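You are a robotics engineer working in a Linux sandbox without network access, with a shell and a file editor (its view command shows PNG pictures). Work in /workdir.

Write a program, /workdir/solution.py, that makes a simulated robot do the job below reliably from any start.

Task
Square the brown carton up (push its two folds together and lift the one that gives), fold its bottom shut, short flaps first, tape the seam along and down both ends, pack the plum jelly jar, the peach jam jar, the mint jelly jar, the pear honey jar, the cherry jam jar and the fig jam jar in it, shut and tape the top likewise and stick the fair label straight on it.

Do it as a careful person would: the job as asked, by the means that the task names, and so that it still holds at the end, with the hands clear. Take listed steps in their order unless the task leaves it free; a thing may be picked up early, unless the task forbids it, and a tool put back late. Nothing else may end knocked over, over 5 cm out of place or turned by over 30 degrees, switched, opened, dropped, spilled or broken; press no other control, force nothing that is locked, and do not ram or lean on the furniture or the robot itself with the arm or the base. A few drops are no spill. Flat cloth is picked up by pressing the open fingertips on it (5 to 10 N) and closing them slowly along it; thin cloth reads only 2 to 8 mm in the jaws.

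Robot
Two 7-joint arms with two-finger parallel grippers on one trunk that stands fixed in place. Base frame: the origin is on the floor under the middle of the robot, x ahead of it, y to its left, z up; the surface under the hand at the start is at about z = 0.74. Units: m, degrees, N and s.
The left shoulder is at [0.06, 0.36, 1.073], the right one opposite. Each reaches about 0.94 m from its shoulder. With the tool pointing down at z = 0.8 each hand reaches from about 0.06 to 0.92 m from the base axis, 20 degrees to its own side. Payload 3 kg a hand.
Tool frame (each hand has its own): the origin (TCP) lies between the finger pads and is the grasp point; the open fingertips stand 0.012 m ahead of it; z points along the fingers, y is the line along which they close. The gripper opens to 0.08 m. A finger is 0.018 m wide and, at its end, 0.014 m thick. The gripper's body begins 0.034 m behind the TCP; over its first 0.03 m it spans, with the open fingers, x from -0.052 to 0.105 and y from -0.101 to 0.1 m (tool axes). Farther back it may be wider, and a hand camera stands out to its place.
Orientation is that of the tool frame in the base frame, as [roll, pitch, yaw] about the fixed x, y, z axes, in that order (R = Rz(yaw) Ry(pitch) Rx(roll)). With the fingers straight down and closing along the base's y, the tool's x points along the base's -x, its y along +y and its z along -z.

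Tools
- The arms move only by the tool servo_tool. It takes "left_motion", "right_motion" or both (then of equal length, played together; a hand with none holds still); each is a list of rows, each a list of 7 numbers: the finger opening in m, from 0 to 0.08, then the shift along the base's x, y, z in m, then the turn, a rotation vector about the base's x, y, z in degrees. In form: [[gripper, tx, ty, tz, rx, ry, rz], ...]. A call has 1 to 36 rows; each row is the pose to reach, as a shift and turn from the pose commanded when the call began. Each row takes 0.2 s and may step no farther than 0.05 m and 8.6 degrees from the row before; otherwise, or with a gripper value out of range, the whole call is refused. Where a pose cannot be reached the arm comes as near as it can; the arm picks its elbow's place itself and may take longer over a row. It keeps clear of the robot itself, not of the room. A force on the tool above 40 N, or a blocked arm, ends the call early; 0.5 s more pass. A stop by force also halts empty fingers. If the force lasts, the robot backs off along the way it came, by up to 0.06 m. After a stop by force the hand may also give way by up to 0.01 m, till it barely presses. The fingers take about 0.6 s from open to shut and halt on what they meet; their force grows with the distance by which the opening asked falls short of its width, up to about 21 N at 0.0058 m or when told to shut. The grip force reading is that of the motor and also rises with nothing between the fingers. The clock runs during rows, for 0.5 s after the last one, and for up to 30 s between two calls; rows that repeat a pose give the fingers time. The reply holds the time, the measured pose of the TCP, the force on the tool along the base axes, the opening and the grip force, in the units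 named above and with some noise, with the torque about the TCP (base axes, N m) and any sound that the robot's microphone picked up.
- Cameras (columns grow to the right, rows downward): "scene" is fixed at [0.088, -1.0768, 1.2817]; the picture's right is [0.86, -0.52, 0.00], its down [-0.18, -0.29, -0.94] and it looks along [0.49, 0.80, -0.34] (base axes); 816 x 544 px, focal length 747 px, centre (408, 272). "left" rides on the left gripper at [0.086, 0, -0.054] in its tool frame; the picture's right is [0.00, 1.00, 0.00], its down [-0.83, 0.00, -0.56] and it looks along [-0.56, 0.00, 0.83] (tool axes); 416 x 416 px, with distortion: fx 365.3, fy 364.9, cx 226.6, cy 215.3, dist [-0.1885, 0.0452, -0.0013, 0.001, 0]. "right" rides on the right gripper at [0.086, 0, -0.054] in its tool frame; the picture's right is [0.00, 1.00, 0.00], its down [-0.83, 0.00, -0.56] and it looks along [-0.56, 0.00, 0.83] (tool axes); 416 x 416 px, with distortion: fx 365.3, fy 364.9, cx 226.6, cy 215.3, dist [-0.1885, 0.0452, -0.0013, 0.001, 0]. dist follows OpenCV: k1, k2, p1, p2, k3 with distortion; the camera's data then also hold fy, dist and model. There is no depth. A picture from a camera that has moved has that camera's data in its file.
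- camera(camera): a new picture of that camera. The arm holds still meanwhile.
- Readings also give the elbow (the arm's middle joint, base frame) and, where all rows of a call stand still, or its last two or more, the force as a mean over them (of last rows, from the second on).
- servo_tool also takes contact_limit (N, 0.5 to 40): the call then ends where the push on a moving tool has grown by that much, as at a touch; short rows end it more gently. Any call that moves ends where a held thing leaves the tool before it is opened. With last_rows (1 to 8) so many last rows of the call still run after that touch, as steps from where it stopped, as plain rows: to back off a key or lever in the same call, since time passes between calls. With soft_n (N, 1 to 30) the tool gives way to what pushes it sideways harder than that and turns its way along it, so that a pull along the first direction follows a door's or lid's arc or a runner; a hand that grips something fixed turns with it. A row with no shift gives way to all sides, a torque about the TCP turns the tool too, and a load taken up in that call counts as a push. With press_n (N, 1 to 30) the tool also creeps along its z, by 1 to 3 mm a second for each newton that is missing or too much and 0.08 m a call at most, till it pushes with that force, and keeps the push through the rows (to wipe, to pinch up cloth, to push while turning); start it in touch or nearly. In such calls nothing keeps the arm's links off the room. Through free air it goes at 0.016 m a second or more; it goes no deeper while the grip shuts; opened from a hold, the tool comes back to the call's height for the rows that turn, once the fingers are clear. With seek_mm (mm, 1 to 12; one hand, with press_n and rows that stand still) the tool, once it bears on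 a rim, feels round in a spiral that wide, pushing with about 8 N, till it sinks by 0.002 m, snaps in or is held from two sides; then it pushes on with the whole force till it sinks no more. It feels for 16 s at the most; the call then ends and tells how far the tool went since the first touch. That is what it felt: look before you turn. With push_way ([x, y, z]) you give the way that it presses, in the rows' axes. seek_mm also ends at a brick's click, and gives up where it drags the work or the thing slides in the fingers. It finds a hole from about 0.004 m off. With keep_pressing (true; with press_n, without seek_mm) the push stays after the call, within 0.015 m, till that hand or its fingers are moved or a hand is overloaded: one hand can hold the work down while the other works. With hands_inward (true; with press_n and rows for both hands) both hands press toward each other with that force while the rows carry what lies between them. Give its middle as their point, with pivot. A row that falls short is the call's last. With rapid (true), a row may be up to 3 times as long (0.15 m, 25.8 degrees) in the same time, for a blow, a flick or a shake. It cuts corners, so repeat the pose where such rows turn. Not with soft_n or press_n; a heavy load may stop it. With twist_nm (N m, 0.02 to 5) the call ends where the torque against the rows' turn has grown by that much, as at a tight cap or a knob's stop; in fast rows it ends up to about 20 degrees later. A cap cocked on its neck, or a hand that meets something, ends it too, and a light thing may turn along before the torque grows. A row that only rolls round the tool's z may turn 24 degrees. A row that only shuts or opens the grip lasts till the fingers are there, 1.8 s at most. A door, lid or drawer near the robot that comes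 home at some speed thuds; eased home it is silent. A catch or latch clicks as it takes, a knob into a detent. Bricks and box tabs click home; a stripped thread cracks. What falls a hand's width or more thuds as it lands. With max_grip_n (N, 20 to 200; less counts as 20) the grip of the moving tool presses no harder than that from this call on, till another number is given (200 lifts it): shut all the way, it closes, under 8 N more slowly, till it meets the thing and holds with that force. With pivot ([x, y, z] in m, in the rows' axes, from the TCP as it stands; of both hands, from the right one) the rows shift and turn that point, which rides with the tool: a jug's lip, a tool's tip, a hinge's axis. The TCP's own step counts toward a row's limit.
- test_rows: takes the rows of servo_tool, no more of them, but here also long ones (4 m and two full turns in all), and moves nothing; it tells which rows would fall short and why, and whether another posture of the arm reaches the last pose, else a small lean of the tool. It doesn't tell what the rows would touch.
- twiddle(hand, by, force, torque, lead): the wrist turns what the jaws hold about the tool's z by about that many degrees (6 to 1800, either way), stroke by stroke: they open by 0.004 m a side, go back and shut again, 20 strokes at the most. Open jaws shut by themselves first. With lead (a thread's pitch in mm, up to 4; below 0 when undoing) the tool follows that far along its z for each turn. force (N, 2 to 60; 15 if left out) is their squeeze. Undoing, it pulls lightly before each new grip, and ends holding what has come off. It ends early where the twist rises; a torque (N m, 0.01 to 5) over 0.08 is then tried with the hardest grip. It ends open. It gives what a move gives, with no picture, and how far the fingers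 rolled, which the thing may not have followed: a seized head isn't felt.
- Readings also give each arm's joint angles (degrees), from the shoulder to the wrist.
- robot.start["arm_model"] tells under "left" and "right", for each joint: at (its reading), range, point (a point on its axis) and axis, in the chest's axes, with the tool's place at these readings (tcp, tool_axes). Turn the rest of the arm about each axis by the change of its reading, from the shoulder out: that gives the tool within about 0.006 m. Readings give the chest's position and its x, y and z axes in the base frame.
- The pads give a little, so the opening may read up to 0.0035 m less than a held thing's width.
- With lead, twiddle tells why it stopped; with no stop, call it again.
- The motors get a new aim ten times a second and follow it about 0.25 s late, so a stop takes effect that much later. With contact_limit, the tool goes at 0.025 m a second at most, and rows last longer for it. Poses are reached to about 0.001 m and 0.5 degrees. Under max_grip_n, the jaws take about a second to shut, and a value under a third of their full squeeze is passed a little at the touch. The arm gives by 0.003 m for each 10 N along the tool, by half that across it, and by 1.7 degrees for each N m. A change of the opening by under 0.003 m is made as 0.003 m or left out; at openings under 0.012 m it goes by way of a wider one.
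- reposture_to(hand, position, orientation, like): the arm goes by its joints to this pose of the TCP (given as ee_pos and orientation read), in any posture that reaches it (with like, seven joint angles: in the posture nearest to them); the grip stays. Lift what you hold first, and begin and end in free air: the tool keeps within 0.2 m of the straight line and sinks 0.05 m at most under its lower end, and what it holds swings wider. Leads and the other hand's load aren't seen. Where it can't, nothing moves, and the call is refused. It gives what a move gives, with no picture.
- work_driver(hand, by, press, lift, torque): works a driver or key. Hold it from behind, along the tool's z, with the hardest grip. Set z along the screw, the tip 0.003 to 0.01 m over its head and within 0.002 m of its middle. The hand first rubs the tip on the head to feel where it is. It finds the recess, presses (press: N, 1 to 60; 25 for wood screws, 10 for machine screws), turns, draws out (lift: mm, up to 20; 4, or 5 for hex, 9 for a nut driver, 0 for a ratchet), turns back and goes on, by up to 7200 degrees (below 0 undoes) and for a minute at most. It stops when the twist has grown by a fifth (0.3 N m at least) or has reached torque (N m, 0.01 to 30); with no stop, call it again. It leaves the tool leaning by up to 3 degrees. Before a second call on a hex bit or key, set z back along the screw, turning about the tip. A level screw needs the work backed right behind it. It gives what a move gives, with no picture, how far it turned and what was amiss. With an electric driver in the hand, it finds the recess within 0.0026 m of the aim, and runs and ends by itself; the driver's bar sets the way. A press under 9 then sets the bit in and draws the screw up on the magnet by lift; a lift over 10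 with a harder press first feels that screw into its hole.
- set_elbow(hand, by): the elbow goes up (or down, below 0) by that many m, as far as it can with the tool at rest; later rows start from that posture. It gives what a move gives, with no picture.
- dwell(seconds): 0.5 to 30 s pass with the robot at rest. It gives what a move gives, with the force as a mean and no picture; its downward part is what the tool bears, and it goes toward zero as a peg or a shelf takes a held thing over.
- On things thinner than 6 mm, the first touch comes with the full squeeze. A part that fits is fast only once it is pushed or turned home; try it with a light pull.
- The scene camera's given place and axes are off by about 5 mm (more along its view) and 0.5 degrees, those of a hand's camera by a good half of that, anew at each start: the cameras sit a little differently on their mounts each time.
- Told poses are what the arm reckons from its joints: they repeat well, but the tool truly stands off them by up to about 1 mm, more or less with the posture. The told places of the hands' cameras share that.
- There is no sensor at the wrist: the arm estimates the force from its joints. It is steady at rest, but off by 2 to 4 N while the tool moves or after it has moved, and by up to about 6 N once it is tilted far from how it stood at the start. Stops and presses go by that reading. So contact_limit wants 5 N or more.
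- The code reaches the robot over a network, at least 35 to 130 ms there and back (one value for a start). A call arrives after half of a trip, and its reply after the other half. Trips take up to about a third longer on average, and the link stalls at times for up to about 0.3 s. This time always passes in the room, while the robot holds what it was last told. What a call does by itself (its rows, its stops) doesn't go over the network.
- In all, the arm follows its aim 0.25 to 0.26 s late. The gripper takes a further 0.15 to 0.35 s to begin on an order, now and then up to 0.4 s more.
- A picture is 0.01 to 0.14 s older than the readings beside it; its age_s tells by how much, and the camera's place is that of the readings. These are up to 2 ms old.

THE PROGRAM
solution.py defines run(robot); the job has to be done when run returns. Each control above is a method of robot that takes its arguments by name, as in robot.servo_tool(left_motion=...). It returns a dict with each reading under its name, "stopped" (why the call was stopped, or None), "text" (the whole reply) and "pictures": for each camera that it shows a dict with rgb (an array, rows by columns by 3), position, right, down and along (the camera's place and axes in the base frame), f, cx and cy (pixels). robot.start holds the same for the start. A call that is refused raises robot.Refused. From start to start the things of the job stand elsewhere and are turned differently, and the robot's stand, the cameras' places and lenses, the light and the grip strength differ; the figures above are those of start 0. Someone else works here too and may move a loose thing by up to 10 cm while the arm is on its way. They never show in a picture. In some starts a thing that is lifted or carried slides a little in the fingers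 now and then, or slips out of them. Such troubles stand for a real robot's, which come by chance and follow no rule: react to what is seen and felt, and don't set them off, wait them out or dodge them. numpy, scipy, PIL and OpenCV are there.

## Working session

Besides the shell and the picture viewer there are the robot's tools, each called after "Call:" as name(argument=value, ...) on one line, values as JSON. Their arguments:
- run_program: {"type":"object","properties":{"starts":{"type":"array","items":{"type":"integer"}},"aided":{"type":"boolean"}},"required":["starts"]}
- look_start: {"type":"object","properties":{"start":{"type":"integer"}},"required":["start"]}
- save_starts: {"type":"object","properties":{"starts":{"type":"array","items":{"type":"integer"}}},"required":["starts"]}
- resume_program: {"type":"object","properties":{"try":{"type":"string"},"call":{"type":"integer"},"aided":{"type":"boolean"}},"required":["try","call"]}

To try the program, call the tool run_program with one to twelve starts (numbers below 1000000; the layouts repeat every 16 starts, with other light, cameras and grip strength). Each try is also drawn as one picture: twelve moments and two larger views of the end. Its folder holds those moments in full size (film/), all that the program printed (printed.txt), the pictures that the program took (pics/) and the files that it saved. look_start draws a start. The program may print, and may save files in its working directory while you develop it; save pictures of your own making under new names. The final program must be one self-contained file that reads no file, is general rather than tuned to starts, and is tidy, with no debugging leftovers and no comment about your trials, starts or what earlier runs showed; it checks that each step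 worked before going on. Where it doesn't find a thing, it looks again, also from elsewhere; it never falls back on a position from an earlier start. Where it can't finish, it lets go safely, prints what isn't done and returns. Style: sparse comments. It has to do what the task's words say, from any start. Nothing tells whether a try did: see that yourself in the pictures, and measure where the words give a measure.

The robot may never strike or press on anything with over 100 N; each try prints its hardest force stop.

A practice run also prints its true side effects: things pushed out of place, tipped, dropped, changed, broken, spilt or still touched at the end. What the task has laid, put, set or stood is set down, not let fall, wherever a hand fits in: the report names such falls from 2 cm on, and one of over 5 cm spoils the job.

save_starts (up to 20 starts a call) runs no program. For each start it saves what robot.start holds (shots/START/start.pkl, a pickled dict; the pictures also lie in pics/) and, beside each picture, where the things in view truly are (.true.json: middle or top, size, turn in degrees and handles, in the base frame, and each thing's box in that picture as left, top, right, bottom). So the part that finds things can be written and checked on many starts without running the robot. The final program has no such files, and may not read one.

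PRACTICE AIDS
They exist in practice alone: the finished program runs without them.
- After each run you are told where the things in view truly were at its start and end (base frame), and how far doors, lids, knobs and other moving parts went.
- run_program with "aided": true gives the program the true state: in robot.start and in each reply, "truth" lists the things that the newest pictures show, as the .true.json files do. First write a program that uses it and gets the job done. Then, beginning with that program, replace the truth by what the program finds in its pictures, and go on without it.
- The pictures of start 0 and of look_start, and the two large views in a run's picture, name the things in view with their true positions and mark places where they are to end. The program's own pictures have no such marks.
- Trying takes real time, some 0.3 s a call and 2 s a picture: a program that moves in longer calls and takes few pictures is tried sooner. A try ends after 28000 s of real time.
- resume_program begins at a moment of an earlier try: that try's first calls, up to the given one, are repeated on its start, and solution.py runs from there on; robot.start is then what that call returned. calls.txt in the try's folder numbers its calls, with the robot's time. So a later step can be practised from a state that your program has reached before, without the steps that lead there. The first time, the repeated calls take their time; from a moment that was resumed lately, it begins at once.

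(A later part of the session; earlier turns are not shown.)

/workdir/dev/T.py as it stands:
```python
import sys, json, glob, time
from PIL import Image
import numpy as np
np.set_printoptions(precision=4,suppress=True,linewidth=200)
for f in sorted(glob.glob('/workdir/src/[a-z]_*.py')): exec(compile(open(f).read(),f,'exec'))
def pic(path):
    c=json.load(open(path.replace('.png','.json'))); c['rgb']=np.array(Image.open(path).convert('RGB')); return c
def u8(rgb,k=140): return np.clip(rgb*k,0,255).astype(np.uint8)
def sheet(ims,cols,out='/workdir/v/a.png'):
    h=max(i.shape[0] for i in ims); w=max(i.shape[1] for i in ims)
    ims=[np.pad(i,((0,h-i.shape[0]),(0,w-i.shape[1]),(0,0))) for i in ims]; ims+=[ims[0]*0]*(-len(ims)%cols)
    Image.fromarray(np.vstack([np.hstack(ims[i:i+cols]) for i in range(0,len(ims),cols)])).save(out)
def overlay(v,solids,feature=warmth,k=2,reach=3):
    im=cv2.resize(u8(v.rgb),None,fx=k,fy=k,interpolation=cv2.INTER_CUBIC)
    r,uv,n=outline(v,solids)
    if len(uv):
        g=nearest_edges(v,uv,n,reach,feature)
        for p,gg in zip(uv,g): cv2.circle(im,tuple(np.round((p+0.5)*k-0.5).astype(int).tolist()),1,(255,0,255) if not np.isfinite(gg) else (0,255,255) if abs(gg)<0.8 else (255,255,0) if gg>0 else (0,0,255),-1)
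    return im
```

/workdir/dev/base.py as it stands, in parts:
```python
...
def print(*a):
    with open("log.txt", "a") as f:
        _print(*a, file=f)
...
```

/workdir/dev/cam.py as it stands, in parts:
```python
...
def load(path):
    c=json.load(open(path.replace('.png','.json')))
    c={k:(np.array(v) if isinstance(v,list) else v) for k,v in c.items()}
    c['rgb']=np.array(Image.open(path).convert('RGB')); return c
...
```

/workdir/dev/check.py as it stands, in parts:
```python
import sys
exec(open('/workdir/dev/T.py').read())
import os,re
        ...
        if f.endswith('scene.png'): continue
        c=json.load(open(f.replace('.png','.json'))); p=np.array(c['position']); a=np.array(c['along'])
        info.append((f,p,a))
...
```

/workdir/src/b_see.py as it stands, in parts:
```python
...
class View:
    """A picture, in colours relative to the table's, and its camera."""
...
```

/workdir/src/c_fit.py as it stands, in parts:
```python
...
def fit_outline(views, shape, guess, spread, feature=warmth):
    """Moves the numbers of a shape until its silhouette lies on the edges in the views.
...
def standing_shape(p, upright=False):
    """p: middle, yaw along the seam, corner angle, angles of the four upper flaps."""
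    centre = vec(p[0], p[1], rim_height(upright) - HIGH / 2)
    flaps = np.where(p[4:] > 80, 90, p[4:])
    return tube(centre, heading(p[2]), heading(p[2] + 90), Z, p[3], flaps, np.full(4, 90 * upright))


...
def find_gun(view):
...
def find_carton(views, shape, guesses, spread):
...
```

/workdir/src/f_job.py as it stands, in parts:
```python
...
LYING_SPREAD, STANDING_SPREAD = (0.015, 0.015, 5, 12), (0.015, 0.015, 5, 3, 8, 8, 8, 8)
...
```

View /workdir/runs/094_start211/film.png

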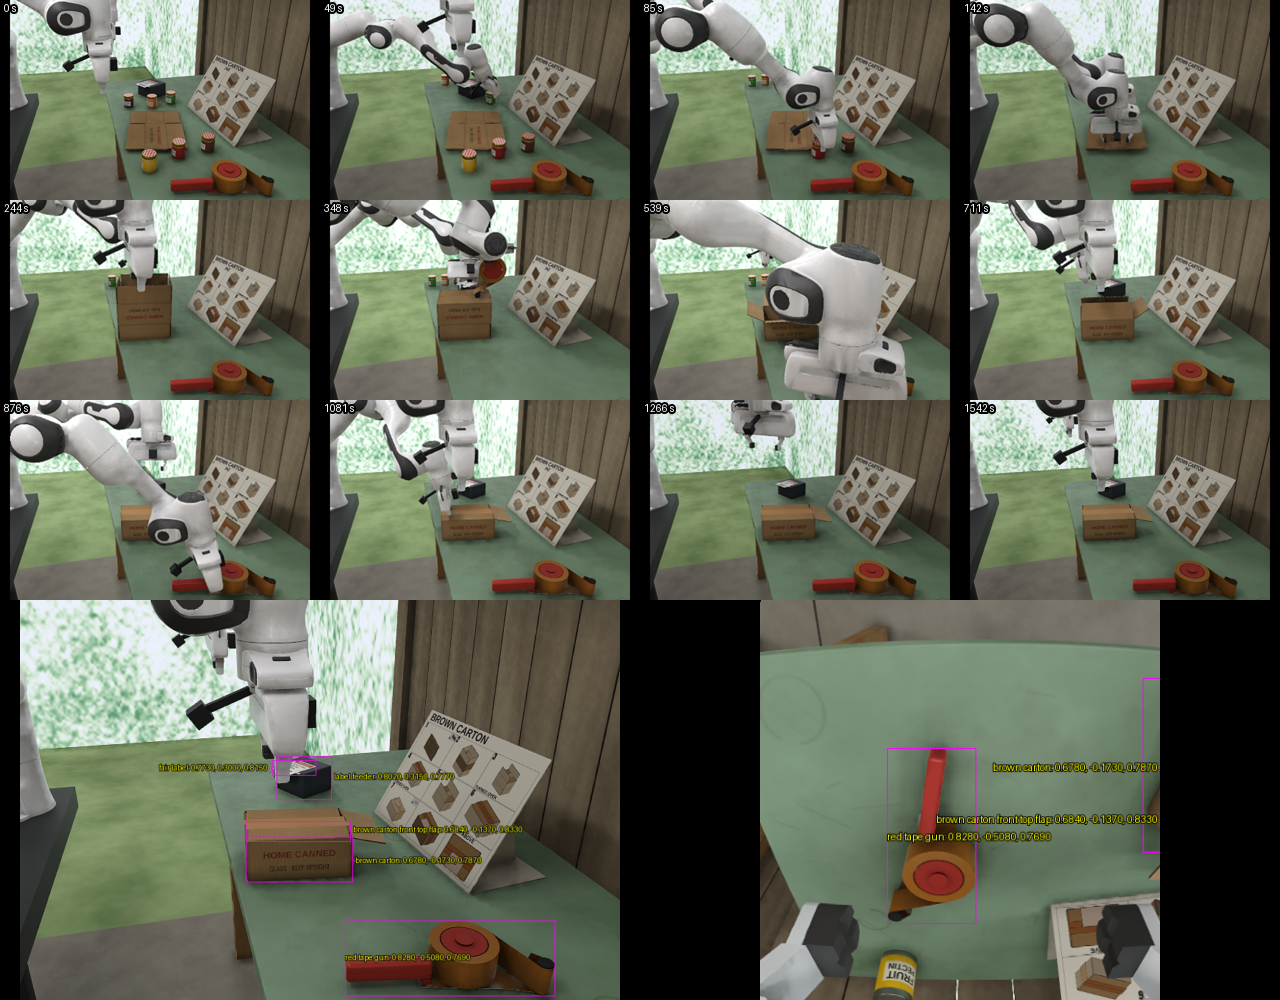

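View /workdir/runs/094_start212/film.png

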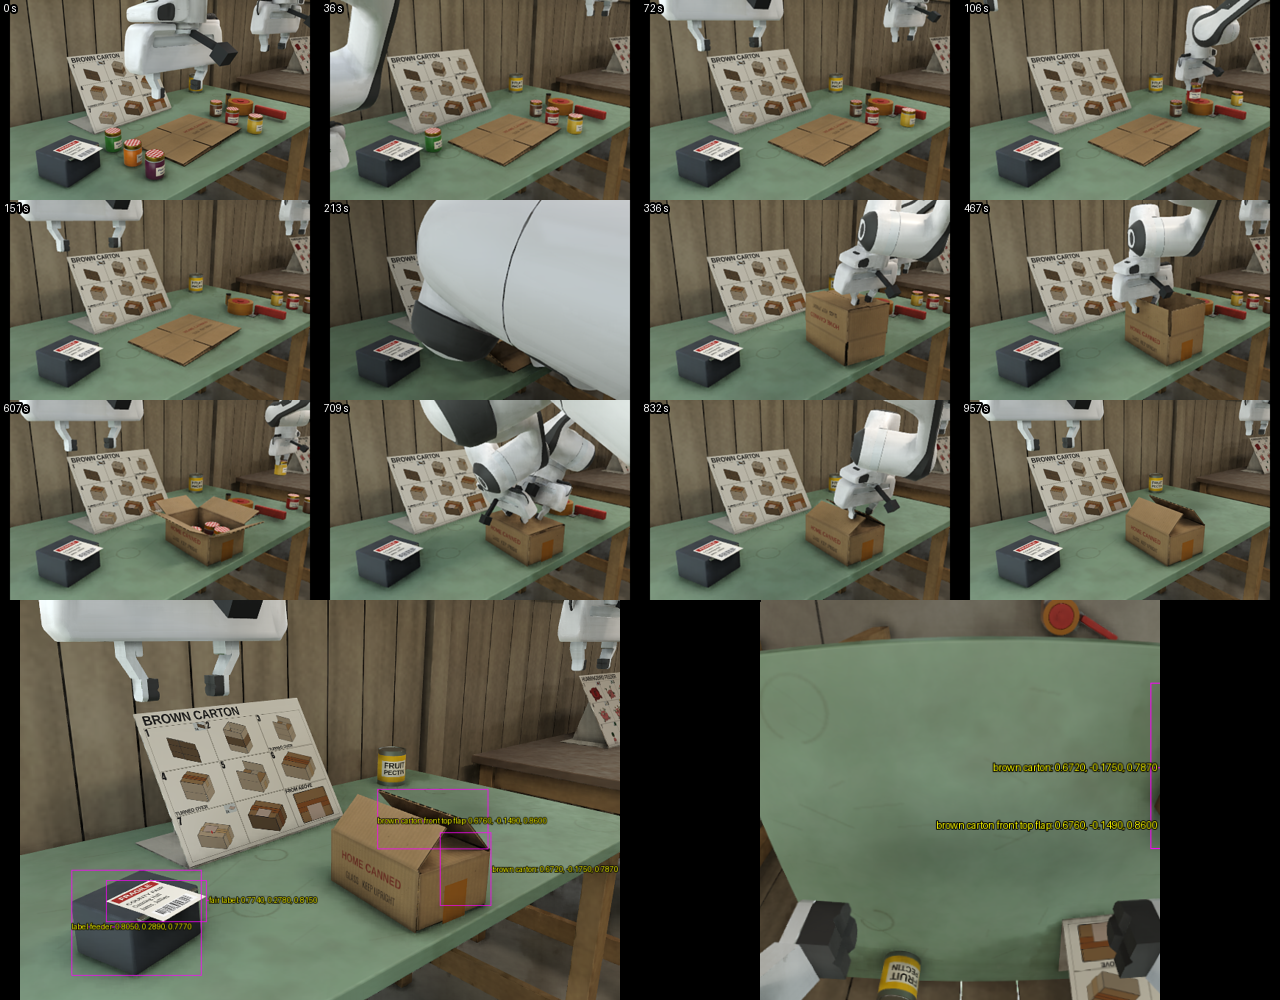

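```bash
cd /workdir; sed -n 420,445p runs/094_start212/calls.txt | tr '\n' ';'; echo; sed -n 345,372p runs/094_start211/calls.txt | tr '\n' ';'; echo; python - <<'E'
exec(open('/workdir/dev/T.py').read())
L=lambda f: np.array(Image.open(f).convert('RGB'))
d='runs/094_start212/pics/'; e='runs/094_start211/pics/'
sheet([L(d+n+'.png') for n in ('450_right','475_right','477_right','489_right')]+[L(e+n+'.png') for n in ('401_left','402_right','417_left','418_right')],4)
g=View(pic(d+'004_right.png')).gain if glob.glob(d+'004_right.png') else None
for n in ('450_right','475_right','477_right'): print(n,find_gun(View(pic(d+n+'.png'),g)))
import os
for s in [f'093_start{k}' for k in range(192,202)]+[f'094_start{k}' for k in (202,208,209,210,211,212,213,214,215,216)]:
    fs=sorted(glob.glob(f'runs/{s}/pics/*_*t.png'),key=lambda f:int(os.path.basename(f).split('_')[0]))
    gl=View(pic([f for f in fs if 'left' in f][1])).gain; gr=View(pic([f for f in fs if 'right' in f][1])).gain
    num=lambda f:int(os.path.basename(f).split('_')[0])
    pairs=[(a,b) for a,b in zip(fs,fs[1:]) if 'left' in a and 'right' in b and num(b)==num(a)+1 and abs(json.load(open(a.replace('png','json')))['position'][2]-1.205)<0.01]
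    # the pair before shut_top: followed by a pair 16 later
    k=[i for i in range(len(pairs)-2) if 14<=num(pairs[i+1][0])-num(pairs[i][0])<=17 and num(pairs[i+2][0])-num(pairs[i+1][0])<=4 and num(pairs[i][0])-num(pairs[i-1][0])<=5]
    if not k: print(s,'?'); continue
    out=[]
    for i,fl in ((k[-1],((-60,-65),(55,-65),(80,38))),(k[-1]+1,((80,38),(55,0),(55,-65)))):
        v=[View(pic(pairs[i][0]),gl),View(pic(pairs[i][1]),gr)]
        out.append(find_carton(v,lambda p:standing_shape(p,True),[np.r_[0.68,-0.1,-8,90,a,a,b,b] for a,b in fl],STANDING_SPREAD))
    print(s,np.round(out[0],3),np.round(out[1][4:],0))
E
```

```text
420 760.5 s servo_tool;421 762.4 s servo_tool;422 762.5 s camera;423 765.4 s servo_tool;424 765.5 s camera;425 769.4 s servo_tool;426 772.2 s servo_tool;427 773.9 s servo_tool;428 777.3 s servo_tool;429 784.3 s servo_tool;430 790.5 s servo_tool;431 791.6 s servo_tool;432 793.3 s servo_tool;433 798.3 s servo_tool;434 799.5 s servo_tool;435 799.6 s camera;436 801.4 s servo_tool;437 801.5 s camera;438 804.0 s servo_tool;439 804.1 s camera;440 806.0 s servo_tool;441 806.1 s camera;442 808.0 s servo_tool;443 808.1 s camera;444 809.9 s servo_tool;445 810.0 s camera;
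345 650.8 s servo_tool;346 652.0 s servo_tool;347 653.1 s servo_tool;348 654.5 s servo_tool;349 657.3 s servo_tool;350 657.4 s camera;351 657.5 s camera;352 660.5 s servo_tool;353 663.4 s servo_tool;354 663.5 s camera;355 663.6 s camera;356 666.8 s servo_tool;357 668.6 s servo_tool;358 672.6 s servo_tool;359 675.9 s servo_tool;360 678.1 s servo_tool;361 682.9 s servo_tool;362 685.1 s servo_tool;363 687.3 s servo_tool;364 688.7 s servo_tool;365 692.7 s servo_tool;366 700.3 s dwell;367 703.1 s servo_tool;368 705.2 s servo_tool;369 705.3 s camera;370 705.4 s camera;371 707.7 s servo_tool;372 707.8 s camera;
450_right [ 0.6889 -0.5114  1.3876  0.0545  1.    ]
475_right None
477_right [ 0.6263 -0.5727 63.7252  0.0539 -1.    ]
093_start192 [  0.678  -0.099  -8.802  92.065 -66.063 -68.265 -72.111 -70.062] [80. 80. 38. 41.]
093_start193 [  0.672  -0.098  -8.448  91.311 -61.936 -64.153 -66.585 -66.801] [80. 76. 37. 41.]
093_start194 [  0.676  -0.097  -7.807  92.071 -58.019 -60.608 -64.887 -65.191] [79. 75. 37. 40.]
093_start195 [  0.686  -0.105  -8.396  91.27  -64.254 -55.288 -64.943 -65.248] [80. 80. 36. 41.]
093_start196 [  0.685  -0.105  -8.769  92.545 -59.779 -56.991 -64.519 -64.866] [80. 75. 38. 41.]
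093_start197 [  0.682  -0.099  -8.633  92.702 -64.566 -61.321 -65.918 -68.629] [80. 77. 38. 41.]
093_start198 [  0.676  -0.1    -8.535  92.392 -56.379 -61.381 -65.161 -64.522] [80. 76. 37. 41.]
093_start199 [  0.671  -0.1    -8.619  92.604 -62.116 -61.033 -65.99  -66.045] [80. 80. 39. 42.]Traceback (most recent call last):
  File "<stdin>", line 20, in <module>
    return _wrapfunc(a, 'round', decimals=decimals, out=out)
    return _wrapit(obj, method, *args, **kwds)
    result = getattr(arr, method)(*args, **kwds)
TypeError: unsupported operand type(s) for *: 'NoneType' and 'float'
```

View /workdir/v/a.png

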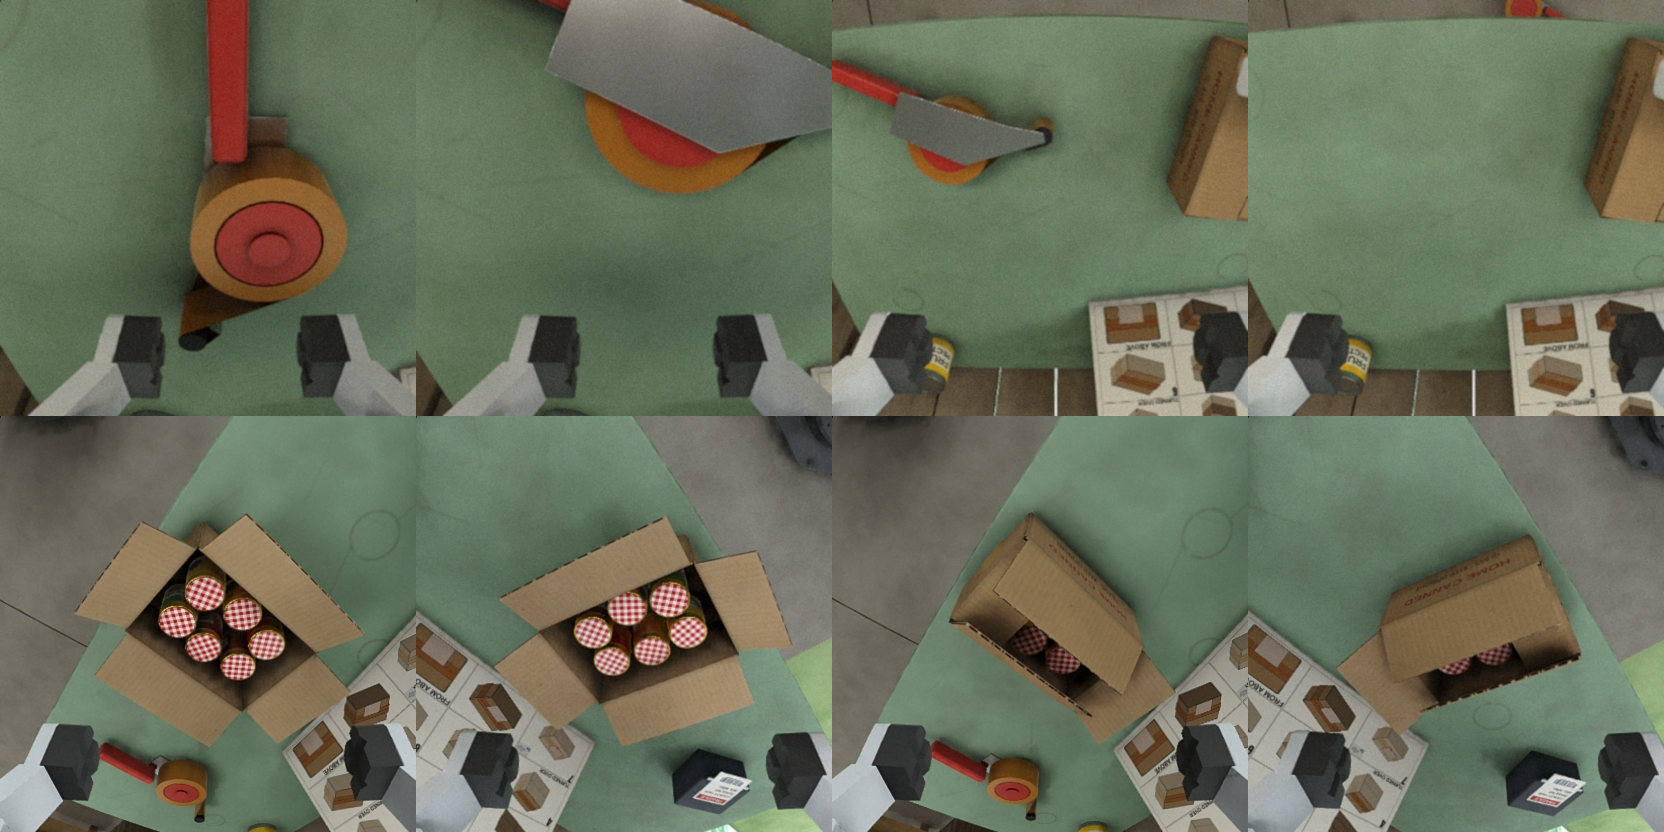

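```bash
cd /workdir; cat dev/dbg.py; head -40 dev/replay.py; cat dev/hooks_drop.py | head -50; ls runs | awk -F_ '{print $1}' | uniq | tail -20 | tr '\n' ' '; ls runs/089_start176 | head -30
```

```text
# ================================================================ development wrapper
import sys as _sys, pickle as _pickle, base64 as _b64, time as _time, json as _json
from PIL import Image as _Image
np.set_printoptions(precision=4, suppress=True, linewidth=250)
_D = dict(calls=0, truth={}, job=None, figs=0, t0=_time.time())
def log(*a):
    with open("log.txt", "a") as f: print(*a, file=f)
class _Proxy:
    def __init__(s, r): s._r = r; s.start = r.start; s.Refused = r.Refused
    def __getattr__(s, name):
        def call(**kw):
            _D['calls'] += 1
            try: rep = getattr(s._r, name)(**kw)
            except s._r.Refused as e: log('  #%d REFUSED' % _D['calls'], name, e); raise
            _D['fresh'] = {t["name"].replace("brown carton ", "").replace("brown ", ""): t for t in rep.get("truth", [])}
            _D['truth'].update(_D['fresh'])
            if name != 'camera':
                f = _sys._getframe(1); where = []
                while f and f.f_code.co_name != 'run':
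                    if f.f_code.co_name not in ('move', 'go', 'both', '<lambda>', 'call'): where.append('%s:%d' % (f.f_code.co_name, f.f_lineno))
                    f = f.f_back
                out = '#%d %.0fs %s' % (_D['calls'], rep.get('time', 0), '<'.join(where[:2]))
                for h in HANDS:
                    if h + '_ee_pos' in rep and (h + '_motion' in kw or kw.get('hand') == h or name == 'dwell'):
                        q = np.array(rep[h + '_joint angles']); m = np.minimum(q - [-164, -99, -164, 25, -164, -33, -209], [164, 99, 164, 174, 164, 179, 119] - q)
                        out += ' | %s %s F%s o%.4f g%.0f m%d/%d' % (h[0], np.round(rep[h + '_ee_pos'], 3).tolist(), np.round(rep[h + '_ft_force']).astype(int).tolist(), rep[h + '_opening'], rep[h + '_finger_force'], m.min(), m.argmin() + 1)
                        if m.min() < 12 or name == 'reposture_to' or 'lay_tape' in out: out += ' q' + str(q.round().astype(int).tolist())
                log(out.replace(', ', ','), _short(_D['fresh']))
                _watch(rep)
                for l in rep.get('text', '').split('\n'):
                    if l and not l.startswith(("stops so", "time", "left_", "right_", "chest", "left joints", "right joints")): log('    TEXT', l[:250])
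            return rep
        return call
def _watch(rep):
    seen = _D.setdefault('seen', {}); inhand = _D.setdefault('inhand', {})
    for n, t in _D['fresh'].items():
        if not (n.endswith('jar') or n in ('red tape gun', 'label feeder')): continue
        c = np.array(t['centre']); holder = None
        for h in HANDS:
            if 0.015 < rep[h + '_opening'] < 0.056 and rep[h + '_finger_force'] > 8 and np.linalg.norm(c - rep[h + '_ee_pos']) < (0.07 if 'gun' in n else 0.04): holder = h
        if holder:
            R = Rotation.from_euler('xyz', rep[holder + '_orientation'], degrees=True).as_matrix(); rel = R.T @ (c - rep[holder + '_ee_pos'])
            if n in inhand and np.linalg.norm(rel - inhand[n]) > 0.003: log('    SLID', n, ((rel - inhand[n]) * 1000).round(1)); inhand[n] = rel
            inhand.setdefault(n, rel); seen[n] = c
        else:
            inhand.pop(n, None)
            if n in seen and np.linalg.norm(c - seen[n]) > 0.006: log('    MOVED', n, seen[n], '->', c, t['yaw'], t['tilt']); seen[n] = c
            seen.setdefault(n, c)
def _short(T):
    c = T.get('carton'); s = ' C%s %s/%s' % (c['centre'], c['yaw'], c['tilt']) if c else ''
    return (s + ' ' + ' '.join(''.join(w[0] for w in n.split()) + ':%.0f' % t['now'] for n, t in sorted(T.items()) if 'now' in t)).replace(', ', ',')
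def _overlay(v, solids, feature):
    im = cv2.resize(np.clip(v.rgb * 140, 0, 255).astype(np.uint8), None, fx=1.5, fy=1.5, interpolation=cv2.INTER_CUBIC)
    r, uv, n = outline(v, solids)
    if len(uv):
        for p, g in zip(uv, nearest_edges(v, uv, n, 3, feature)):
            cv2.circle(im, tuple(np.round((p + 0.5) * 1.5 - 0.5).astype(int).tolist()), 1, (255, 0, 255) if not np.isfinite(g) else (0, 255, 255) if abs(g) < 0.8 else (255, 255, 0) if g > 0 else (0, 0, 255), -1)
    return im
def best_fit(views, shape, guesses, spread, least, feature=warmth):
    fits = [fit_outline(views, shape, guess, spread, feature) for guess in guesses]
    numbers, share, sd = max(fits, key=lambda fit: fit[1] + 0.06 * (fit is fits[0]), default=(None, 0, None))
    if numbers is not None:
        T = _D['truth']; err = ''
        if feature is paperness: err = 'held %s' % numbers
        elif shape is lying_shape and 'carton' in T: err = 'err %s' % ((numbers[:2] - T['carton']['centre'][:2]) * 1000).round(1) + ' dyaw %.1f' % (numbers[2] - T['carton']['yaw'])
        elif len(numbers) == 8 and 'carton' in T:
            wall = numbers[:2] - 0.0743 * heading(numbers[2] + numbers[3])[:2]
            err = 'err %s' % ((wall - T['carton']['centre'][:2]) * 1000).round(1) + ' dyaw %.1f' % nearest_turn(numbers[2] - T['carton']['yaw'], 0, 180)
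        elif feature is whiteness and 'fair label' in T: err = 'err %s' % ((numbers[:2] - T['fair label']['centre'][:2]) * 1000).round(1) + ' dyaw %.1f' % (numbers[2] - 90 - T['fair label']['yaw'])
        elif feature is warmth and 'red tape gun' in T:
            g = T['red tape gun']; err = 'err %s' % ((numbers[:2] + (turn(Z, numbers[2]) @ vec(0.068, 0.015, 0))[:2] - g['centre'][:2]) * 1000).round(1) + ' dyaw %.1f' % (numbers[2] - g['yaw'])
        log('  FIT@%d' % _D['calls'], numbers[:2], numbers[2:].round(1), 'share', [round(float(f[1]), 2) for f in fits], 'sd', (sd[:2] * 1000).round(1), sd[2:].round(1), err, _short(T) if shape is not gun_shape and len(numbers) > 3 else '')
        _Image.fromarray(np.hstack([_overlay(v, shape(numbers), feature) for v in views])).save('fit%03d.jpg' % _D['calls'], quality=88)
    return numbers if share >= least else None
_mount0 = camera_mount
def camera_mount(sightings, lids):
    r = _mount0(sightings, lids); log('  MOUNT', len(sightings), (r[0][:3] * 1000).round(1), np.degrees(r[0][3:]).round(2), round(r[1], 2)); return r
_KEEP = ('aim', 'grip', 'gain', 'mount', 'held', 'lying', 'standing', 'gun', 'gun_home', 'label', 'spots', 'peeled', 'nipped')
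def run(robot):
    robot = _Proxy(robot); job = _D['job'] = Job(robot)
    if RESUME:
        st = _pickle.loads(_b64.b64decode(RESUME)); _D['calls'] = st.pop('calls')
        for k, v in st.items(): setattr(job, k, v)
    for number, (name, step, tries) in list(enumerate(STEPS + (('end', None, 0),)))[FIRST:LAST + 2]:
        if number > FIRST:
            job.wait(0.5)
            _pickle.dump(dict({k: getattr(job, k) for k in _KEEP if hasattr(job, k)}, calls=_D['calls']), open('state%02d.pkl' % number, 'wb'))
        log('=== STEP %d %s, after call %d, real %.0f s' % (number, name, _D['calls'], _time.time() - _D['t0']))
        if number > LAST or step is None: break
        for attempt in range(min(tries, TRIES)):
            try:
                step(job); break
            except (Failed, robot.Refused) as trouble:
                log('!!! TROUBLE in %s: %s' % (name, trouble)); print('trouble %d: %s' % (number, str(trouble)[:100]))
                job.let_go()
                if attempt == min(tries, TRIES) - 1: return
        if number in HOOKS: HOOKS[number](job)
HOOKS = {}
"""python dev/replay.py SRC 'r,g,b[,blur,noise]' RUN... : replays the pictures of trouble-free runs under another exposure"""
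import sys, json, glob, os
os.environ['OMP_NUM_THREADS']=os.environ['OPENBLAS_NUM_THREADS']='1'
from PIL import Image
for f in sorted(glob.glob(sys.argv[1]+'/[a-z]_*.py')): exec(compile(open(f).read(),f,'exec'))
cv2.setNumThreads(1)
np.set_printoptions(precision=3,suppress=True,linewidth=200)
def pic(path):
    c=json.load(open(path.replace('.png','.json'))); c['rgb']=np.array(Image.open(path).convert('RGB')); return c
class Rob:
    class Refused(Exception): pass
    start={h+k:v for h in HANDS for k,v in (('_ee_pos',[0.6,0.3*SIDE[h],1.05]),('_orientation',[180,0,180]),('_opening',0.08))}
class Off(Exception): pass
class Fake(Job):
    def move(s,ways,step=0.045,deg=8,**o):
        for h,p in s.trace(ways,1,180).items(): s.aim[h],s.grip[h]=p[-1][:2],p[-1][2]
        s.heard='rip snap'
    def pose(s,h): return s.aim[h] if hasattr(s,'aim') else Job.pose(s,h)
    def force(s,h): return np.zeros(3)
    def opening(s,h): return 0.022
    def shut(s,h):
        s.grip[h]=0; return {'take_jar':0.051,'carry_by_flap':0.003}.get(sys._getframe(1).f_code.co_name,0.022)
    def wait(s,t): pass
    def reposture(s,h,pose,like): s.aim[h]=pose[:2]
    def look(s,h):
        eye=s.aim[h][0]+s.aim[h][1]@vec(0.086,0,-0.054); fs=s.files[h]
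        for k in range(s.at[h],min(s.at[h]+3,len(fs))):
            if np.linalg.norm(np.array(json.load(open(fs[k][:-3]+'json'))['position'])-eye)<0.02: break
        else: raise Off('%s camera, after %s, in %s'%(h,fs[s.at[h]-1][-13:],sys._getframe(1).f_code.co_name))
        s.at[h]=k+1; p=pic(fs[k]); s.last=fs[k]
        if CEIL:
            if h not in s.g0:
                rgb=p['rgb'].astype(float); s.g0[h]=TABLE_COLOUR/np.median(rgb[(rgb[...,1]>1.08*rgb[...,0])&(rgb[...,1]>rgb[...,2])],0)
            im=p['rgb']*s.g0[h]*255/CEIL[:3]
            if len(CEIL)>3: im=cv2.GaussianBlur(im.clip(0,255),(0,0),CEIL[3])+np.random.default_rng(k).normal(0,CEIL[4],im.shape)
            p['rgb']=im.clip(0,255).round().astype(np.uint8)
        v=View(p,s.gain[h],s.mount[h]); s.gain[h]=v.gain; return v
_bf=best_fit; REC=[]
def best_fit(views,shape,guesses,spread,least,feature=warmth):
    fits=[fit_outline(views,shape,g,spread,feature) for g in guesses]

STEPS = ((STEPS[0][0], STEPS[0][1], 18),) + STEPS[1:]
_put = Job.put_down; _S = dict(drops=0, rng=None, cool=False, streak=0)
def put_down(self, h, pose, height, opening, slow=0.033):
    if _S['rng'] is None: _S['rng'] = np.random.default_rng(int(np.asarray(self.robot.start['pictures']['left']['rgb']).sum()))
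    rng = _S['rng']
    if _sys._getframe(1).f_code.co_name == 'park':
        p0 = self.aim[h][0]
        if h == 'right' and not _S.get('staged'):
            _S['staged'] = True; _S['streak'] = 0
            roll = vec(*self.gun[:2], 0) + turn(Z, self.gun[2]) @ vec(0.107, 0.027, 0)
            p = vec(min(roll[0] + 0.125, 0.9), roll[1] + rng.uniform(0.03, 0.09) + max(roll[0] - 0.8, 0), 0.87)
            self.go(h, (vec(*p[:2], 0.92), self.aim[h][1] if p0[0] > 0.82 else turn(Y, -35) @ self.aim[h][1]))
            self.attempt(self.go, h, (p, turn(X, rng.choice([-50, 50])) @ self.aim[h][1]))
            log('@@@ STAGED', self.aim[h][0], roll)
            self.attempt(self.go, h, (None, None, 0.08)); self.held.pop(h); self.wait(3)
            raise Failed('dropped')
        if _S.get(h, 0) < 1 + (h == 'left') and rng.random() < 0.6:
            _S[h] = _S.get(h, 0) + 1; _S['streak'] = 0
            f = rng.choice([0, 0, rng.uniform(0.1, 0.5), rng.uniform(0.6, 1)]); p = p0 + f * (pose[0] + height * Z - p0)
            if p[0] < 0.66: p[0] = 0.66
            self.go(h, (p,))
            self.attempt(self.go, h, (p, turn(heading(rng.uniform(0, 360)), 42) @ self.aim[h][1]))
            log('@@@ DROP', h, f, self.aim[h][0])
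            self.attempt(self.go, h, (None, None, 0.08)); self.held.pop(h); self.wait(3)
            raise Failed('dropped')
    return _put(self, h, pose, height, opening, slow)
Job.put_down = put_down
_sj = Job.stand_jar
def stand_jar(self, views, near):
    log('@@@ LYING', [(n[:4], t['centre'], t['yaw'], t['tilt']) for n, t in _D['truth'].items() if n.endswith('jar') and (t['tilt'] > 10 or t['centre'][2] > 0.785)])
    _S['streak'] += 1
    if _S['streak'] > 4: log('@@@ GIVEN UP'); raise SystemExit
    _sj(self, views, near); log('@@@ STOOD')
Job.stand_jar = stand_jar
_fg = Job.fallen_grip
def fallen_grip(self, *a):
    r = _fg(self, *a); log('@@@ GRIP', a[1], round(a[2]), np.round(r, 3)); return r
Job.fallen_grip = fallen_grip
_run = run
def run(robot):
    try: _run(robot)
    except SystemExit: pass
069 070 071 072 073 074 075 076 077 078 079 086 087 088 089 090 091 092 093 094 calls.txt
film
film.png
fit002.jpg
fit004.jpg
fit100.jpg
fit108.jpg
fit120.jpg
fit131.jpg
fit135.jpg
fit139.jpg
fit150.jpg
fit154.jpg
fit163.jpg
fit167.jpg
fit175.jpg
fit179.jpg
fit187.jpg
fit189.jpg
fit224.jpg
fit234.jpg
fit250.jpg
fit254.jpg
fit265.jpg
fit276.jpg
fit280.jpg
fit363.jpg
fit368.jpg
fit383.jpg
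fit387.jpg
```

```bash
cd /workdir; for r in runs/089_start176 runs/089_start181 runs/089_start183; do echo == $r; sed -n '/=== STEP 10/,/=== STEP 11/p' $r/log.txt | cut -c1-260; done
```

```text
== runs/089_start176
=== STEP 10 shutting the top, after call 365, real 2189 s
#366 652s overlook:913<see_box:932 | l [0.565,0.053,1.15] F[-1,0,0] o0.0800 g0 m73/4 | r [0.564,-0.247,1.15] F[1,0,-1] o0.0800 g0 m58/4  C[0.664,-0.172,0.787] 172.0/90 btf:-68 bw:93 ftf:-67 ltf:-61 rbf:90 rtf:-65 rw:87
  FIT@368 [ 0.6702 -0.0976] [ -7.6  92.5 -58.6 -62.3 -67.1 -65.2] share [0.81, 0.57, 0.18] sd [0.2 0.2] [0.1 0.3 0.9 2.7 0.5 0.4] err [-0.5  0.4] dyaw 0.4  C[0.664,-0.172,0.787] 172.0/90 bbf:90 btf:-68 bw:93 fbf:90 ftf:-67 lbf:90 ltf:-61 lw:87 rbf:90 rtf:-65 r
#369 656s shut_top:1255 | l [0.532,-0.031,0.978] F[-1,0,0] o0.0800 g0 m56/4 | r [0.826,-0.166,0.976] F[2,1,0] o0.0449 g0 m43/4  C[0.664,-0.172,0.787] 172.0/90 btf:-68 bw:93 ftf:-67 ltf:-61 lw:87 rtf:-65 rw:87
#370 658s shut_top:1256 | l [0.532,-0.031,0.858] F[0,0,0] o0.0800 g0 m54/4 | r [0.826,-0.166,0.857] F[0,1,1] o0.0450 g0 m44/2  C[0.664,-0.172,0.787] 172.0/90 btf:-68 lbf:90 ltf:-73 lw:87 rbf:90 rtf:-65 rw:87
#371 662s shut_top:1257 | l [0.65,-0.043,0.894] F[-2,0,2] o0.0800 g0 m56/2 | r [0.708,-0.153,0.894] F[3,1,1] o0.0451 g1 m66/2  C[0.664,-0.172,0.787] 172.0/90 btf:-68 bw:93 ftf:-67 ltf:42 lw:87 rtf:41 rw:87
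#372 666s shut_top:1258 | l [0.678,-0.047,0.839] F[-6,2,6] o0.0800 g0 m46/2 | r [0.679,-0.15,0.838] F[2,2,-1] o0.0449 g0 m64/2  C[0.664,-0.172,0.787] 172.0/90 bbf:90 btf:-68 bw:93 fbf:90 ftf:-67 ltf:98 rtf:96
#373 668s shut_top:1262 | r [0.649,-0.255,0.84] F[2,1,0] o0.0599 g0 m56/4  C[0.664,-0.172,0.787] 172.0/90 bbf:90 btf:-68 bw:93 ftf:-67 ltf:98 rbf:90 rtf:97
#374 673s shut_top:1263 | r [0.665,-0.133,0.868] F[2,-3,4] o0.0597 g0 m62/4  C[0.664,-0.172,0.787] 172.0/90 bbf:90 btf:-68 bw:93 ftf:63 ltf:98 rbf:90 rtf:97
#375 675s shut_top:1262 | l [0.692,0.061,0.838] F[-1,0,1] o0.0601 g0 m50/2  C[0.664,-0.172,0.787] 172.0/90 btf:-68 bw:93 fbf:90 ftf:63 ltf:89 rtf:86 rw:87
#376 677s shut_top:1263 | l [0.684,0.011,0.885] F[0,1,0] o0.0599 g0 m53/2  C[0.664,-0.172,0.787] 172.0/90 btf:-23 bw:93 fbf:90 ftf:63 ltf:89 rtf:87 rw:87
#377 678s shut_top:1264 | r [0.667,-0.128,0.851] F[0,-2,5] o0.0599 g0 m63/4  C[0.664,-0.172,0.787] 172.0/90 btf:-24 bw:93 fbf:90 ftf:88 ltf:90 rtf:90 rw:87
#378 682s shut_top:1265 | l [0.675,-0.066,0.852] F[-1,2,8] o0.0598 g0 m44/2  C[0.664,-0.172,0.787] 172.0/90 bbf:90 btf:87 bw:93 fbf:90 ftf:88 ltf:90 rtf:90
#379 690s wait:623<shut_top:1266 | l [0.675,-0.066,0.852] F[-1,3,7] o0.0598 g0 m44/2 | r [0.667,-0.128,0.851] F[1,-1,4] o0.0599 g0 m63/4  C[0.664,-0.172,0.787] 172.0/90 bbf:90 btf:88 bw:93 fbf:90 ftf:88 ltf:90 rtf:90
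#380 692s shut_top:1267 | l [0.68,-0.025,0.98] F[-1,-1,0] o0.0601 g0 m59/2 | r [0.661,-0.17,0.98] F[1,1,-1] o0.0599 g0 m60/4  C[0.664,-0.172,0.787] 172.0/90 btf:40 bw:93 ftf:41 ltf:88 lw:87 rtf:88 rw:87
#381 695s overlook:913<see_box:932 | l [0.565,0.053,1.151] F[0,1,1] o0.0800 g0 m73/4 | r [0.565,-0.247,1.15] F[1,0,0] o0.0800 g0 m58/4  C[0.664,-0.172,0.787] 172.0/90 btf:40 bw:93 ftf:41 ltf:88 rbf:90 rtf:88 rw:87
  FIT@383 [ 0.6708 -0.0972] [-7.6 92.4 80.  80.  38.9 40.1] share [0.93, 0.89, 0.37] sd [0.2 0.2] [0.1 0.2 8.  0.  0.3 0.6] err [0.  0.8] dyaw 0.4  C[0.664,-0.172,0.787] 172.0/90 bbf:90 btf:40 bw:93 fbf:90 ftf:41 lbf:90 ltf:88 lw:87 rbf:90 rtf:88 rw:87
#384 697s wait:623 | l [0.565,0.053,1.151] F[0,1,1] o0.0800 g0 m73/4 | r [0.565,-0.247,1.15] F[1,0,0] o0.0800 g0 m58/4  C[0.664,-0.172,0.787] 172.0/90 btf:40 bw:93 ftf:41 ltf:88 rbf:90 rtf:88 rw:87
=== STEP 11 taping the top, after call 384, real 2412 s
== runs/089_start181
=== STEP 10 shutting the top, after call 399, real 2427 s
#400 726s overlook:913<see_box:932 | l [0.582,0.048,1.151] F[0,0,1] o0.0795 g0 m70/4 | r [0.582,-0.253,1.151] F[-1,-3,-2] o0.0795 g0 m61/4  C[0.681,-0.178,0.787] 172.0/90 btf:-66 bw:93 ftf:-68 ltf:-63 rbf:90 rtf:-61 rw:87
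  FIT@402 [ 0.6882 -0.1029] [ -8.2  92.5 -65.6 -62.2 -65.6 -67.5] share [0.73, 0.49, 0.18] sd [0.3 0.3] [0.2 0.4 1.  1.4 0.6 0.5] err [-0.2  1.2] dyaw -0.2  C[0.681,-0.178,0.787] 172.0/90 bbf:90 btf:-66 bw:93 fbf:90 ftf:-68 lbf:90 ltf:-63 lw:87 rbf:90 rtf:-61 
#403 730s shut_top:1255 | l [0.548,-0.035,0.975] F[1,0,-1] o0.0795 g0 m59/4 | r [0.844,-0.174,0.972] F[-1,-2,0] o0.0444 g0 m36/4  C[0.681,-0.178,0.787] 172.0/90 btf:-66 bw:93 ftf:-68 ltf:-63 lw:87 rtf:-61 rw:87
#404 732s shut_top:1256 | l [0.548,-0.035,0.855] F[1,1,1] o0.0795 g0 m58/4 | r [0.846,-0.174,0.852] F[-2,0,4] o0.0444 g0 m37/4  C[0.681,-0.178,0.787] 172.0/90 btf:-66 lbf:90 ltf:-82 lw:87 rbf:90 rtf:-61 rw:87
#405 736s shut_top:1257 | l [0.668,-0.049,0.894] F[-1,2,0] o0.0799 g0 m54/2 | r [0.725,-0.16,0.894] F[2,-1,-1] o0.0448 g0 m64/2  C[0.679,-0.177,0.787] 171.0/90 btf:-66 bw:93 ftf:-68 ltf:40 lw:87 rtf:41 rw:87
#406 739s shut_top:1258 | l [0.696,-0.052,0.839] F[0,0,4] o0.0799 g1 m44/2 | r [0.697,-0.156,0.839] F[1,0,3] o0.0448 g1 m62/2  C[0.679,-0.177,0.787] 171.0/90 bbf:90 btf:-66 bw:93 fbf:90 ftf:-68 ltf:96 rtf:95
#407 741s shut_top:1262 | r [0.665,-0.262,0.838] F[-1,-1,0] o0.0596 g0 m58/4  C[0.679,-0.177,0.787] 171.0/90 bbf:90 btf:-66 bw:93 ftf:-68 lbf:90 ltf:94 rtf:94
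#408 746s shut_top:1263 | r [0.683,-0.139,0.869] F[-2,-3,4] o0.0596 g0 m64/4  C[0.679,-0.177,0.787] 171.0/90 bbf:90 btf:-66 bw:93 fbf:90 ftf:62 ltf:95 rtf:95
#409 749s shut_top:1262 | l [0.71,0.055,0.84] F[1,0,0] o0.0596 g0 m49/2  C[0.679,-0.177,0.787] 171.0/90 btf:-66 bw:93 fbf:90 ftf:63 ltf:89 lw:87 rtf:87
#410 751s shut_top:1263 | l [0.703,0.005,0.886] F[1,3,-2] o0.0596 g0 m51/2  C[0.679,-0.177,0.787] 171.0/90 btf:-22 bw:93 fbf:90 ftf:63 ltf:89 lw:87 rtf:86
#411 752s shut_top:1264 | r [0.684,-0.134,0.852] F[-3,-4,7] o0.0596 g0 m63/2  C[0.679,-0.177,0.787] 171.0/90 btf:-22 bw:93 fbf:90 ftf:88 ltf:90 lw:87 rtf:89
#412 756s shut_top:1265 | l [0.692,-0.073,0.853] F[0,4,4] o0.0596 g0 m42/2  C[0.679,-0.177,0.787] 171.0/90 bbf:90 btf:85 bw:93 fbf:90 ftf:88 ltf:90 rtf:90
#413 764s wait:623<shut_top:1266 | l [0.692,-0.073,0.853] F[0,4,4] o0.0596 g1 m42/2 | r [0.684,-0.134,0.851] F[-3,-4,6] o0.0596 g0 m63/2  C[0.679,-0.177,0.787] 171.0/90 bbf:90 btf:86 bw:93 fbf:90 ftf:88 ltf:90 rtf:90
#414 766s shut_top:1267 | l [0.698,-0.032,0.98] F[2,0,-1] o0.0596 g0 m57/2 | r [0.677,-0.176,0.98] F[0,0,0] o0.0596 g0 m63/4  C[0.679,-0.177,0.787] 171.0/90 btf:38 bw:93 ftf:40 ltf:88 lw:87 rtf:88 rw:87
#415 768s overlook:913<see_box:932 | l [0.582,0.047,1.151] F[1,-1,0] o0.0795 g0 m71/4 | r [0.582,-0.253,1.151] F[0,0,-1] o0.0795 g0 m61/4  C[0.679,-0.177,0.787] 171.0/90 btf:38 bw:93 ftf:40 ltf:88 rbf:90 rtf:88 rw:87
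  FIT@417 [ 0.6874 -0.1024] [-8.6 92.3 80.  80.  38.9 40.2] share [0.92, 0.89, 0.38] sd [0.2 0.2] [0.2 0.2 8.  0.  0.3 0.7] err [0.2 0.7] dyaw 0.4  C[0.679,-0.177,0.787] 171.0/90 bbf:90 btf:38 bw:93 fbf:90 ftf:40 lbf:90 ltf:88 lw:87 rbf:90 rtf:88 rw:87
#418 770s wait:623 | l [0.582,0.047,1.151] F[2,1,0] o0.0795 g0 m70/4 | r [0.583,-0.253,1.151] F[0,0,-1] o0.0795 g0 m61/4  C[0.679,-0.177,0.787] 171.0/90 btf:38 bw:93 ftf:40 ltf:88 rbf:90 rtf:88 rw:87
=== STEP 11 taping the top, after call 418, real 2680 s
== runs/089_start183
=== STEP 10 shutting the top, after call 362, real 2159 s
#363 649s overlook:913<see_box:932 | l [0.567,0.054,1.151] F[0,0,2] o0.0800 g0 m74/4 | r [0.567,-0.248,1.152] F[2,-1,-1] o0.0796 g0 m58/4  C[0.664,-0.171,0.787] 172.0/90 btf:-67 bw:92 ftf:-66 ltf:-61 rbf:90 rtf:-64 rw:88
  FIT@365 [ 0.6718 -0.0968] [ -8.   92.1 -62.1 -64.1 -66.8 -65.4] share [0.85, 0.56, 0.19] sd [0.3 0.3] [0.2 0.4 0.9 1.1 0.6 0.5] err [0.2 0.3] dyaw 0.0  C[0.664,-0.171,0.787] 172.0/90 bbf:90 btf:-67 bw:92 fbf:90 ftf:-66 lbf:90 ltf:-61 lw:88 rbf:90 rtf:-64 rw:
#366 652s shut_top:1255 | l [0.533,-0.028,0.976] F[0,0,3] o0.0800 g0 m56/4 | r [0.829,-0.167,0.975] F[1,-1,-1] o0.0445 g0 m41/4  C[0.664,-0.171,0.787] 172.0/90 btf:-67 bw:92 ftf:-66 ltf:-61 lw:88 rtf:-64 rw:88
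#367 654s shut_top:1256 | l [0.532,-0.028,0.856] F[0,2,3] o0.0800 g0 m54/4 | r [0.829,-0.167,0.855] F[1,0,2] o0.0445 g0 m43/2  C[0.664,-0.171,0.787] 172.0/90 btf:-67 lbf:90 ltf:-78 lw:88 rbf:90 rtf:-64 rw:88
#368 658s shut_top:1257 | l [0.652,-0.042,0.893] F[-4,2,3] o0.0800 g0 m56/2 | r [0.71,-0.154,0.894] F[6,-2,1] o0.0449 g0 m65/2  C[0.664,-0.171,0.787] 172.0/90 btf:-67 bw:92 ftf:-66 ltf:41 lw:88 rtf:41 rw:88
#369 661s shut_top:1258 | l [0.68,-0.045,0.839] F[-3,3,7] o0.0800 g0 m47/2 | r [0.681,-0.149,0.839] F[3,-2,2] o0.0449 g1 m63/2  C[0.664,-0.171,0.787] 172.0/90 bbf:90 btf:-67 bw:92 fbf:90 ftf:-66 ltf:96 rtf:96
#370 663s shut_top:1262 | r [0.651,-0.255,0.84] F[2,0,2] o0.0595 g0 m57/4  C[0.664,-0.171,0.787] 172.0/90 bbf:90 btf:-67 bw:92 ftf:-66 ltf:96 rbf:90 rtf:96
#371 668s shut_top:1263 | r [0.668,-0.133,0.869] F[1,-5,5] o0.0592 g0 m63/4  C[0.664,-0.171,0.787] 172.0/90 bbf:90 btf:-67 bw:92 fbf:90 ftf:62 ltf:96 rtf:96
#372 670s shut_top:1262 | l [0.694,0.063,0.838] F[0,3,2] o0.0600 g0 m50/2  C[0.664,-0.171,0.787] 172.0/90 btf:-67 bw:92 fbf:90 ftf:63 ltf:89 lw:88 rtf:87
#373 672s shut_top:1263 | l [0.687,0.012,0.885] F[0,3,-1] o0.0598 g0 m53/2  C[0.664,-0.171,0.787] 172.0/90 btf:-24 bw:92 fbf:90 ftf:63 ltf:89 lw:88 rtf:87
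#374 674s shut_top:1264 | r [0.669,-0.128,0.852] F[-1,-6,8] o0.0598 g0 m64/4  C[0.664,-0.171,0.787] 172.0/90 btf:-24 bw:92 fbf:90 ftf:87 ltf:90 lw:88 rtf:89
#375 678s shut_top:1265 | l [0.677,-0.065,0.852] F[0,6,6] o0.0601 g0 m44/2  C[0.664,-0.171,0.787] 172.0/90 bbf:90 btf:87 bw:92 fbf:90 ftf:87 ltf:90 rtf:90
#376 685s wait:623<shut_top:1266 | l [0.677,-0.065,0.852] F[0,6,6] o0.0601 g0 m44/2 | r [0.669,-0.127,0.852] F[1,-4,6] o0.0595 g0 m64/4  C[0.664,-0.171,0.787] 172.0/90 bbf:90 btf:87 bw:92 fbf:90 ftf:87 ltf:90 rtf:90
#377 687s shut_top:1267 | l [0.682,-0.023,0.98] F[0,1,0] o0.0600 g0 m60/2 | r [0.662,-0.169,0.981] F[1,-1,0] o0.0595 g0 m61/4  C[0.664,-0.171,0.787] 172.0/90 btf:39 bw:92 ftf:41 ltf:88 lw:88 rtf:88 rw:88
#378 689s overlook:913<see_box:932 | l [0.567,0.055,1.15] F[1,0,1] o0.0800 g0 m73/4 | r [0.568,-0.248,1.151] F[2,-1,0] o0.0796 g0 m58/4  C[0.664,-0.171,0.787] 172.0/90 btf:39 bw:92 ftf:41 ltf:88 rbf:90 rtf:88 rw:88
  FIT@380 [ 0.6725 -0.0968] [-8.1 91.9 80.  79.9 39.3 40.5] share [0.93, 0.9, 0.38] sd [0.2 0.2] [0.2 0.2 8.  0.  0.3 0.7] err [0.5 0.3] dyaw -0.1  C[0.664,-0.171,0.787] 172.0/90 bbf:90 btf:39 bw:92 fbf:90 ftf:41 lbf:90 ltf:88 lw:88 rbf:90 rtf:88 rw:88
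#381 691s wait:623 | l [0.567,0.055,1.15] F[-1,1,1] o0.0800 g0 m74/4 | r [0.567,-0.248,1.152] F[0,-2,0] o0.0796 g0 m58/4  C[0.664,-0.171,0.787] 172.0/90 btf:39 bw:92 ftf:41 ltf:88 rbf:90 rtf:88 rw:88
=== STEP 11 taping the top, after call 381, real 2379 s
```

```bash
cd /workdir; ls -d runs/086* runs/087*; r=$(ls -d runs/087* | head -1); sed -n '/^FIRST, LAST/,$p' $r/solution.py | cut -c1-220; for r in $(ls -d runs/087*); do echo == $r; grep -E "turn_gun_over|@@@|TROUBLE" $r/log.txt | cut -c1-200 | head -22; done
```

```text
runs/086_start0
runs/086_start8
runs/087_start1
runs/087_start22
runs/087_start3
runs/087_start5
== runs/087_start1
== runs/087_start22
== runs/087_start3
== runs/087_start5
```

```bash
cd /workdir; cat > dev/shutviews.py <<'E'
exec(open('/workdir/dev/T.py').read())
import os
num=lambda f:int(os.path.basename(f).split('_')[0])
def shut_views(s):
    """overlook pairs before and after shut_top"""
    fs=sorted(glob.glob(f'/workdir/runs/{s}/pics/*_*t.png'),key=num)
    gl=View(pic([f for f in fs if 'left' in f][1])).gain; gr=View(pic([f for f in fs if 'right' in f][1])).gain
    pairs=[(a,b) for a,b in zip(fs,fs[1:]) if 'left' in a and 'right' in b and num(b)==num(a)+1 and abs(json.load(open(a.replace('png','json')))['position'][2]-1.205)<0.01]
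    V=lambda p:[View(pic(p[0]),gl),View(pic(p[1]),gr)]
    k=[i for i in range(1,len(pairs)-2) if 14<=num(pairs[i+1][0])-num(pairs[i][0])<=18 and num(pairs[i+2][0])-num(pairs[i+1][0])<=5 and num(pairs[i][0])-num(pairs[i-1][0])<=6 and num(pairs[i-1][0])-num(pairs[i-2][0])>10]
    return (V(pairs[k[0]]),V(pairs[k[0]+1]),pairs[k[0]]) if k else None
E
python - <<'E'
exec(open('/workdir/dev/shutviews.py').read())
a,b,p=shut_views('094_start211'); print(p)
f=find_carton(a,lambda p:standing_shape(p,True),[np.r_[0.68,-0.1,-8,90,s,s,l,l] for s,l in ((-60,-65),(55,-65),(80,38))],STANDING_SPREAD); print(f)
ims=[overlay(v,standing_shape(f,True)) for v in a]
for g in ([80,80,38,38],[-60,80,38,38],[80,-60,38,38]): print(g,fit_outline(b,lambda p:standing_shape(p,True),np.r_[f[:4],g],STANDING_SPREAD)[:2])
sheet(ims,2)
E
```

```text
('/workdir/runs/094_start211/pics/401_left.png', '/workdir/runs/094_start211/pics/402_right.png')
NoneTraceback (most recent call last):
  File "<stdin>", line 4, in <module>
  File "/workdir/src/c_fit.py", line 109, in standing_shape
    centre = vec(p[0], p[1], rim_height(upright) - HIGH / 2)
                 ~^^^
TypeError: 'NoneType' object is not subscriptable
```

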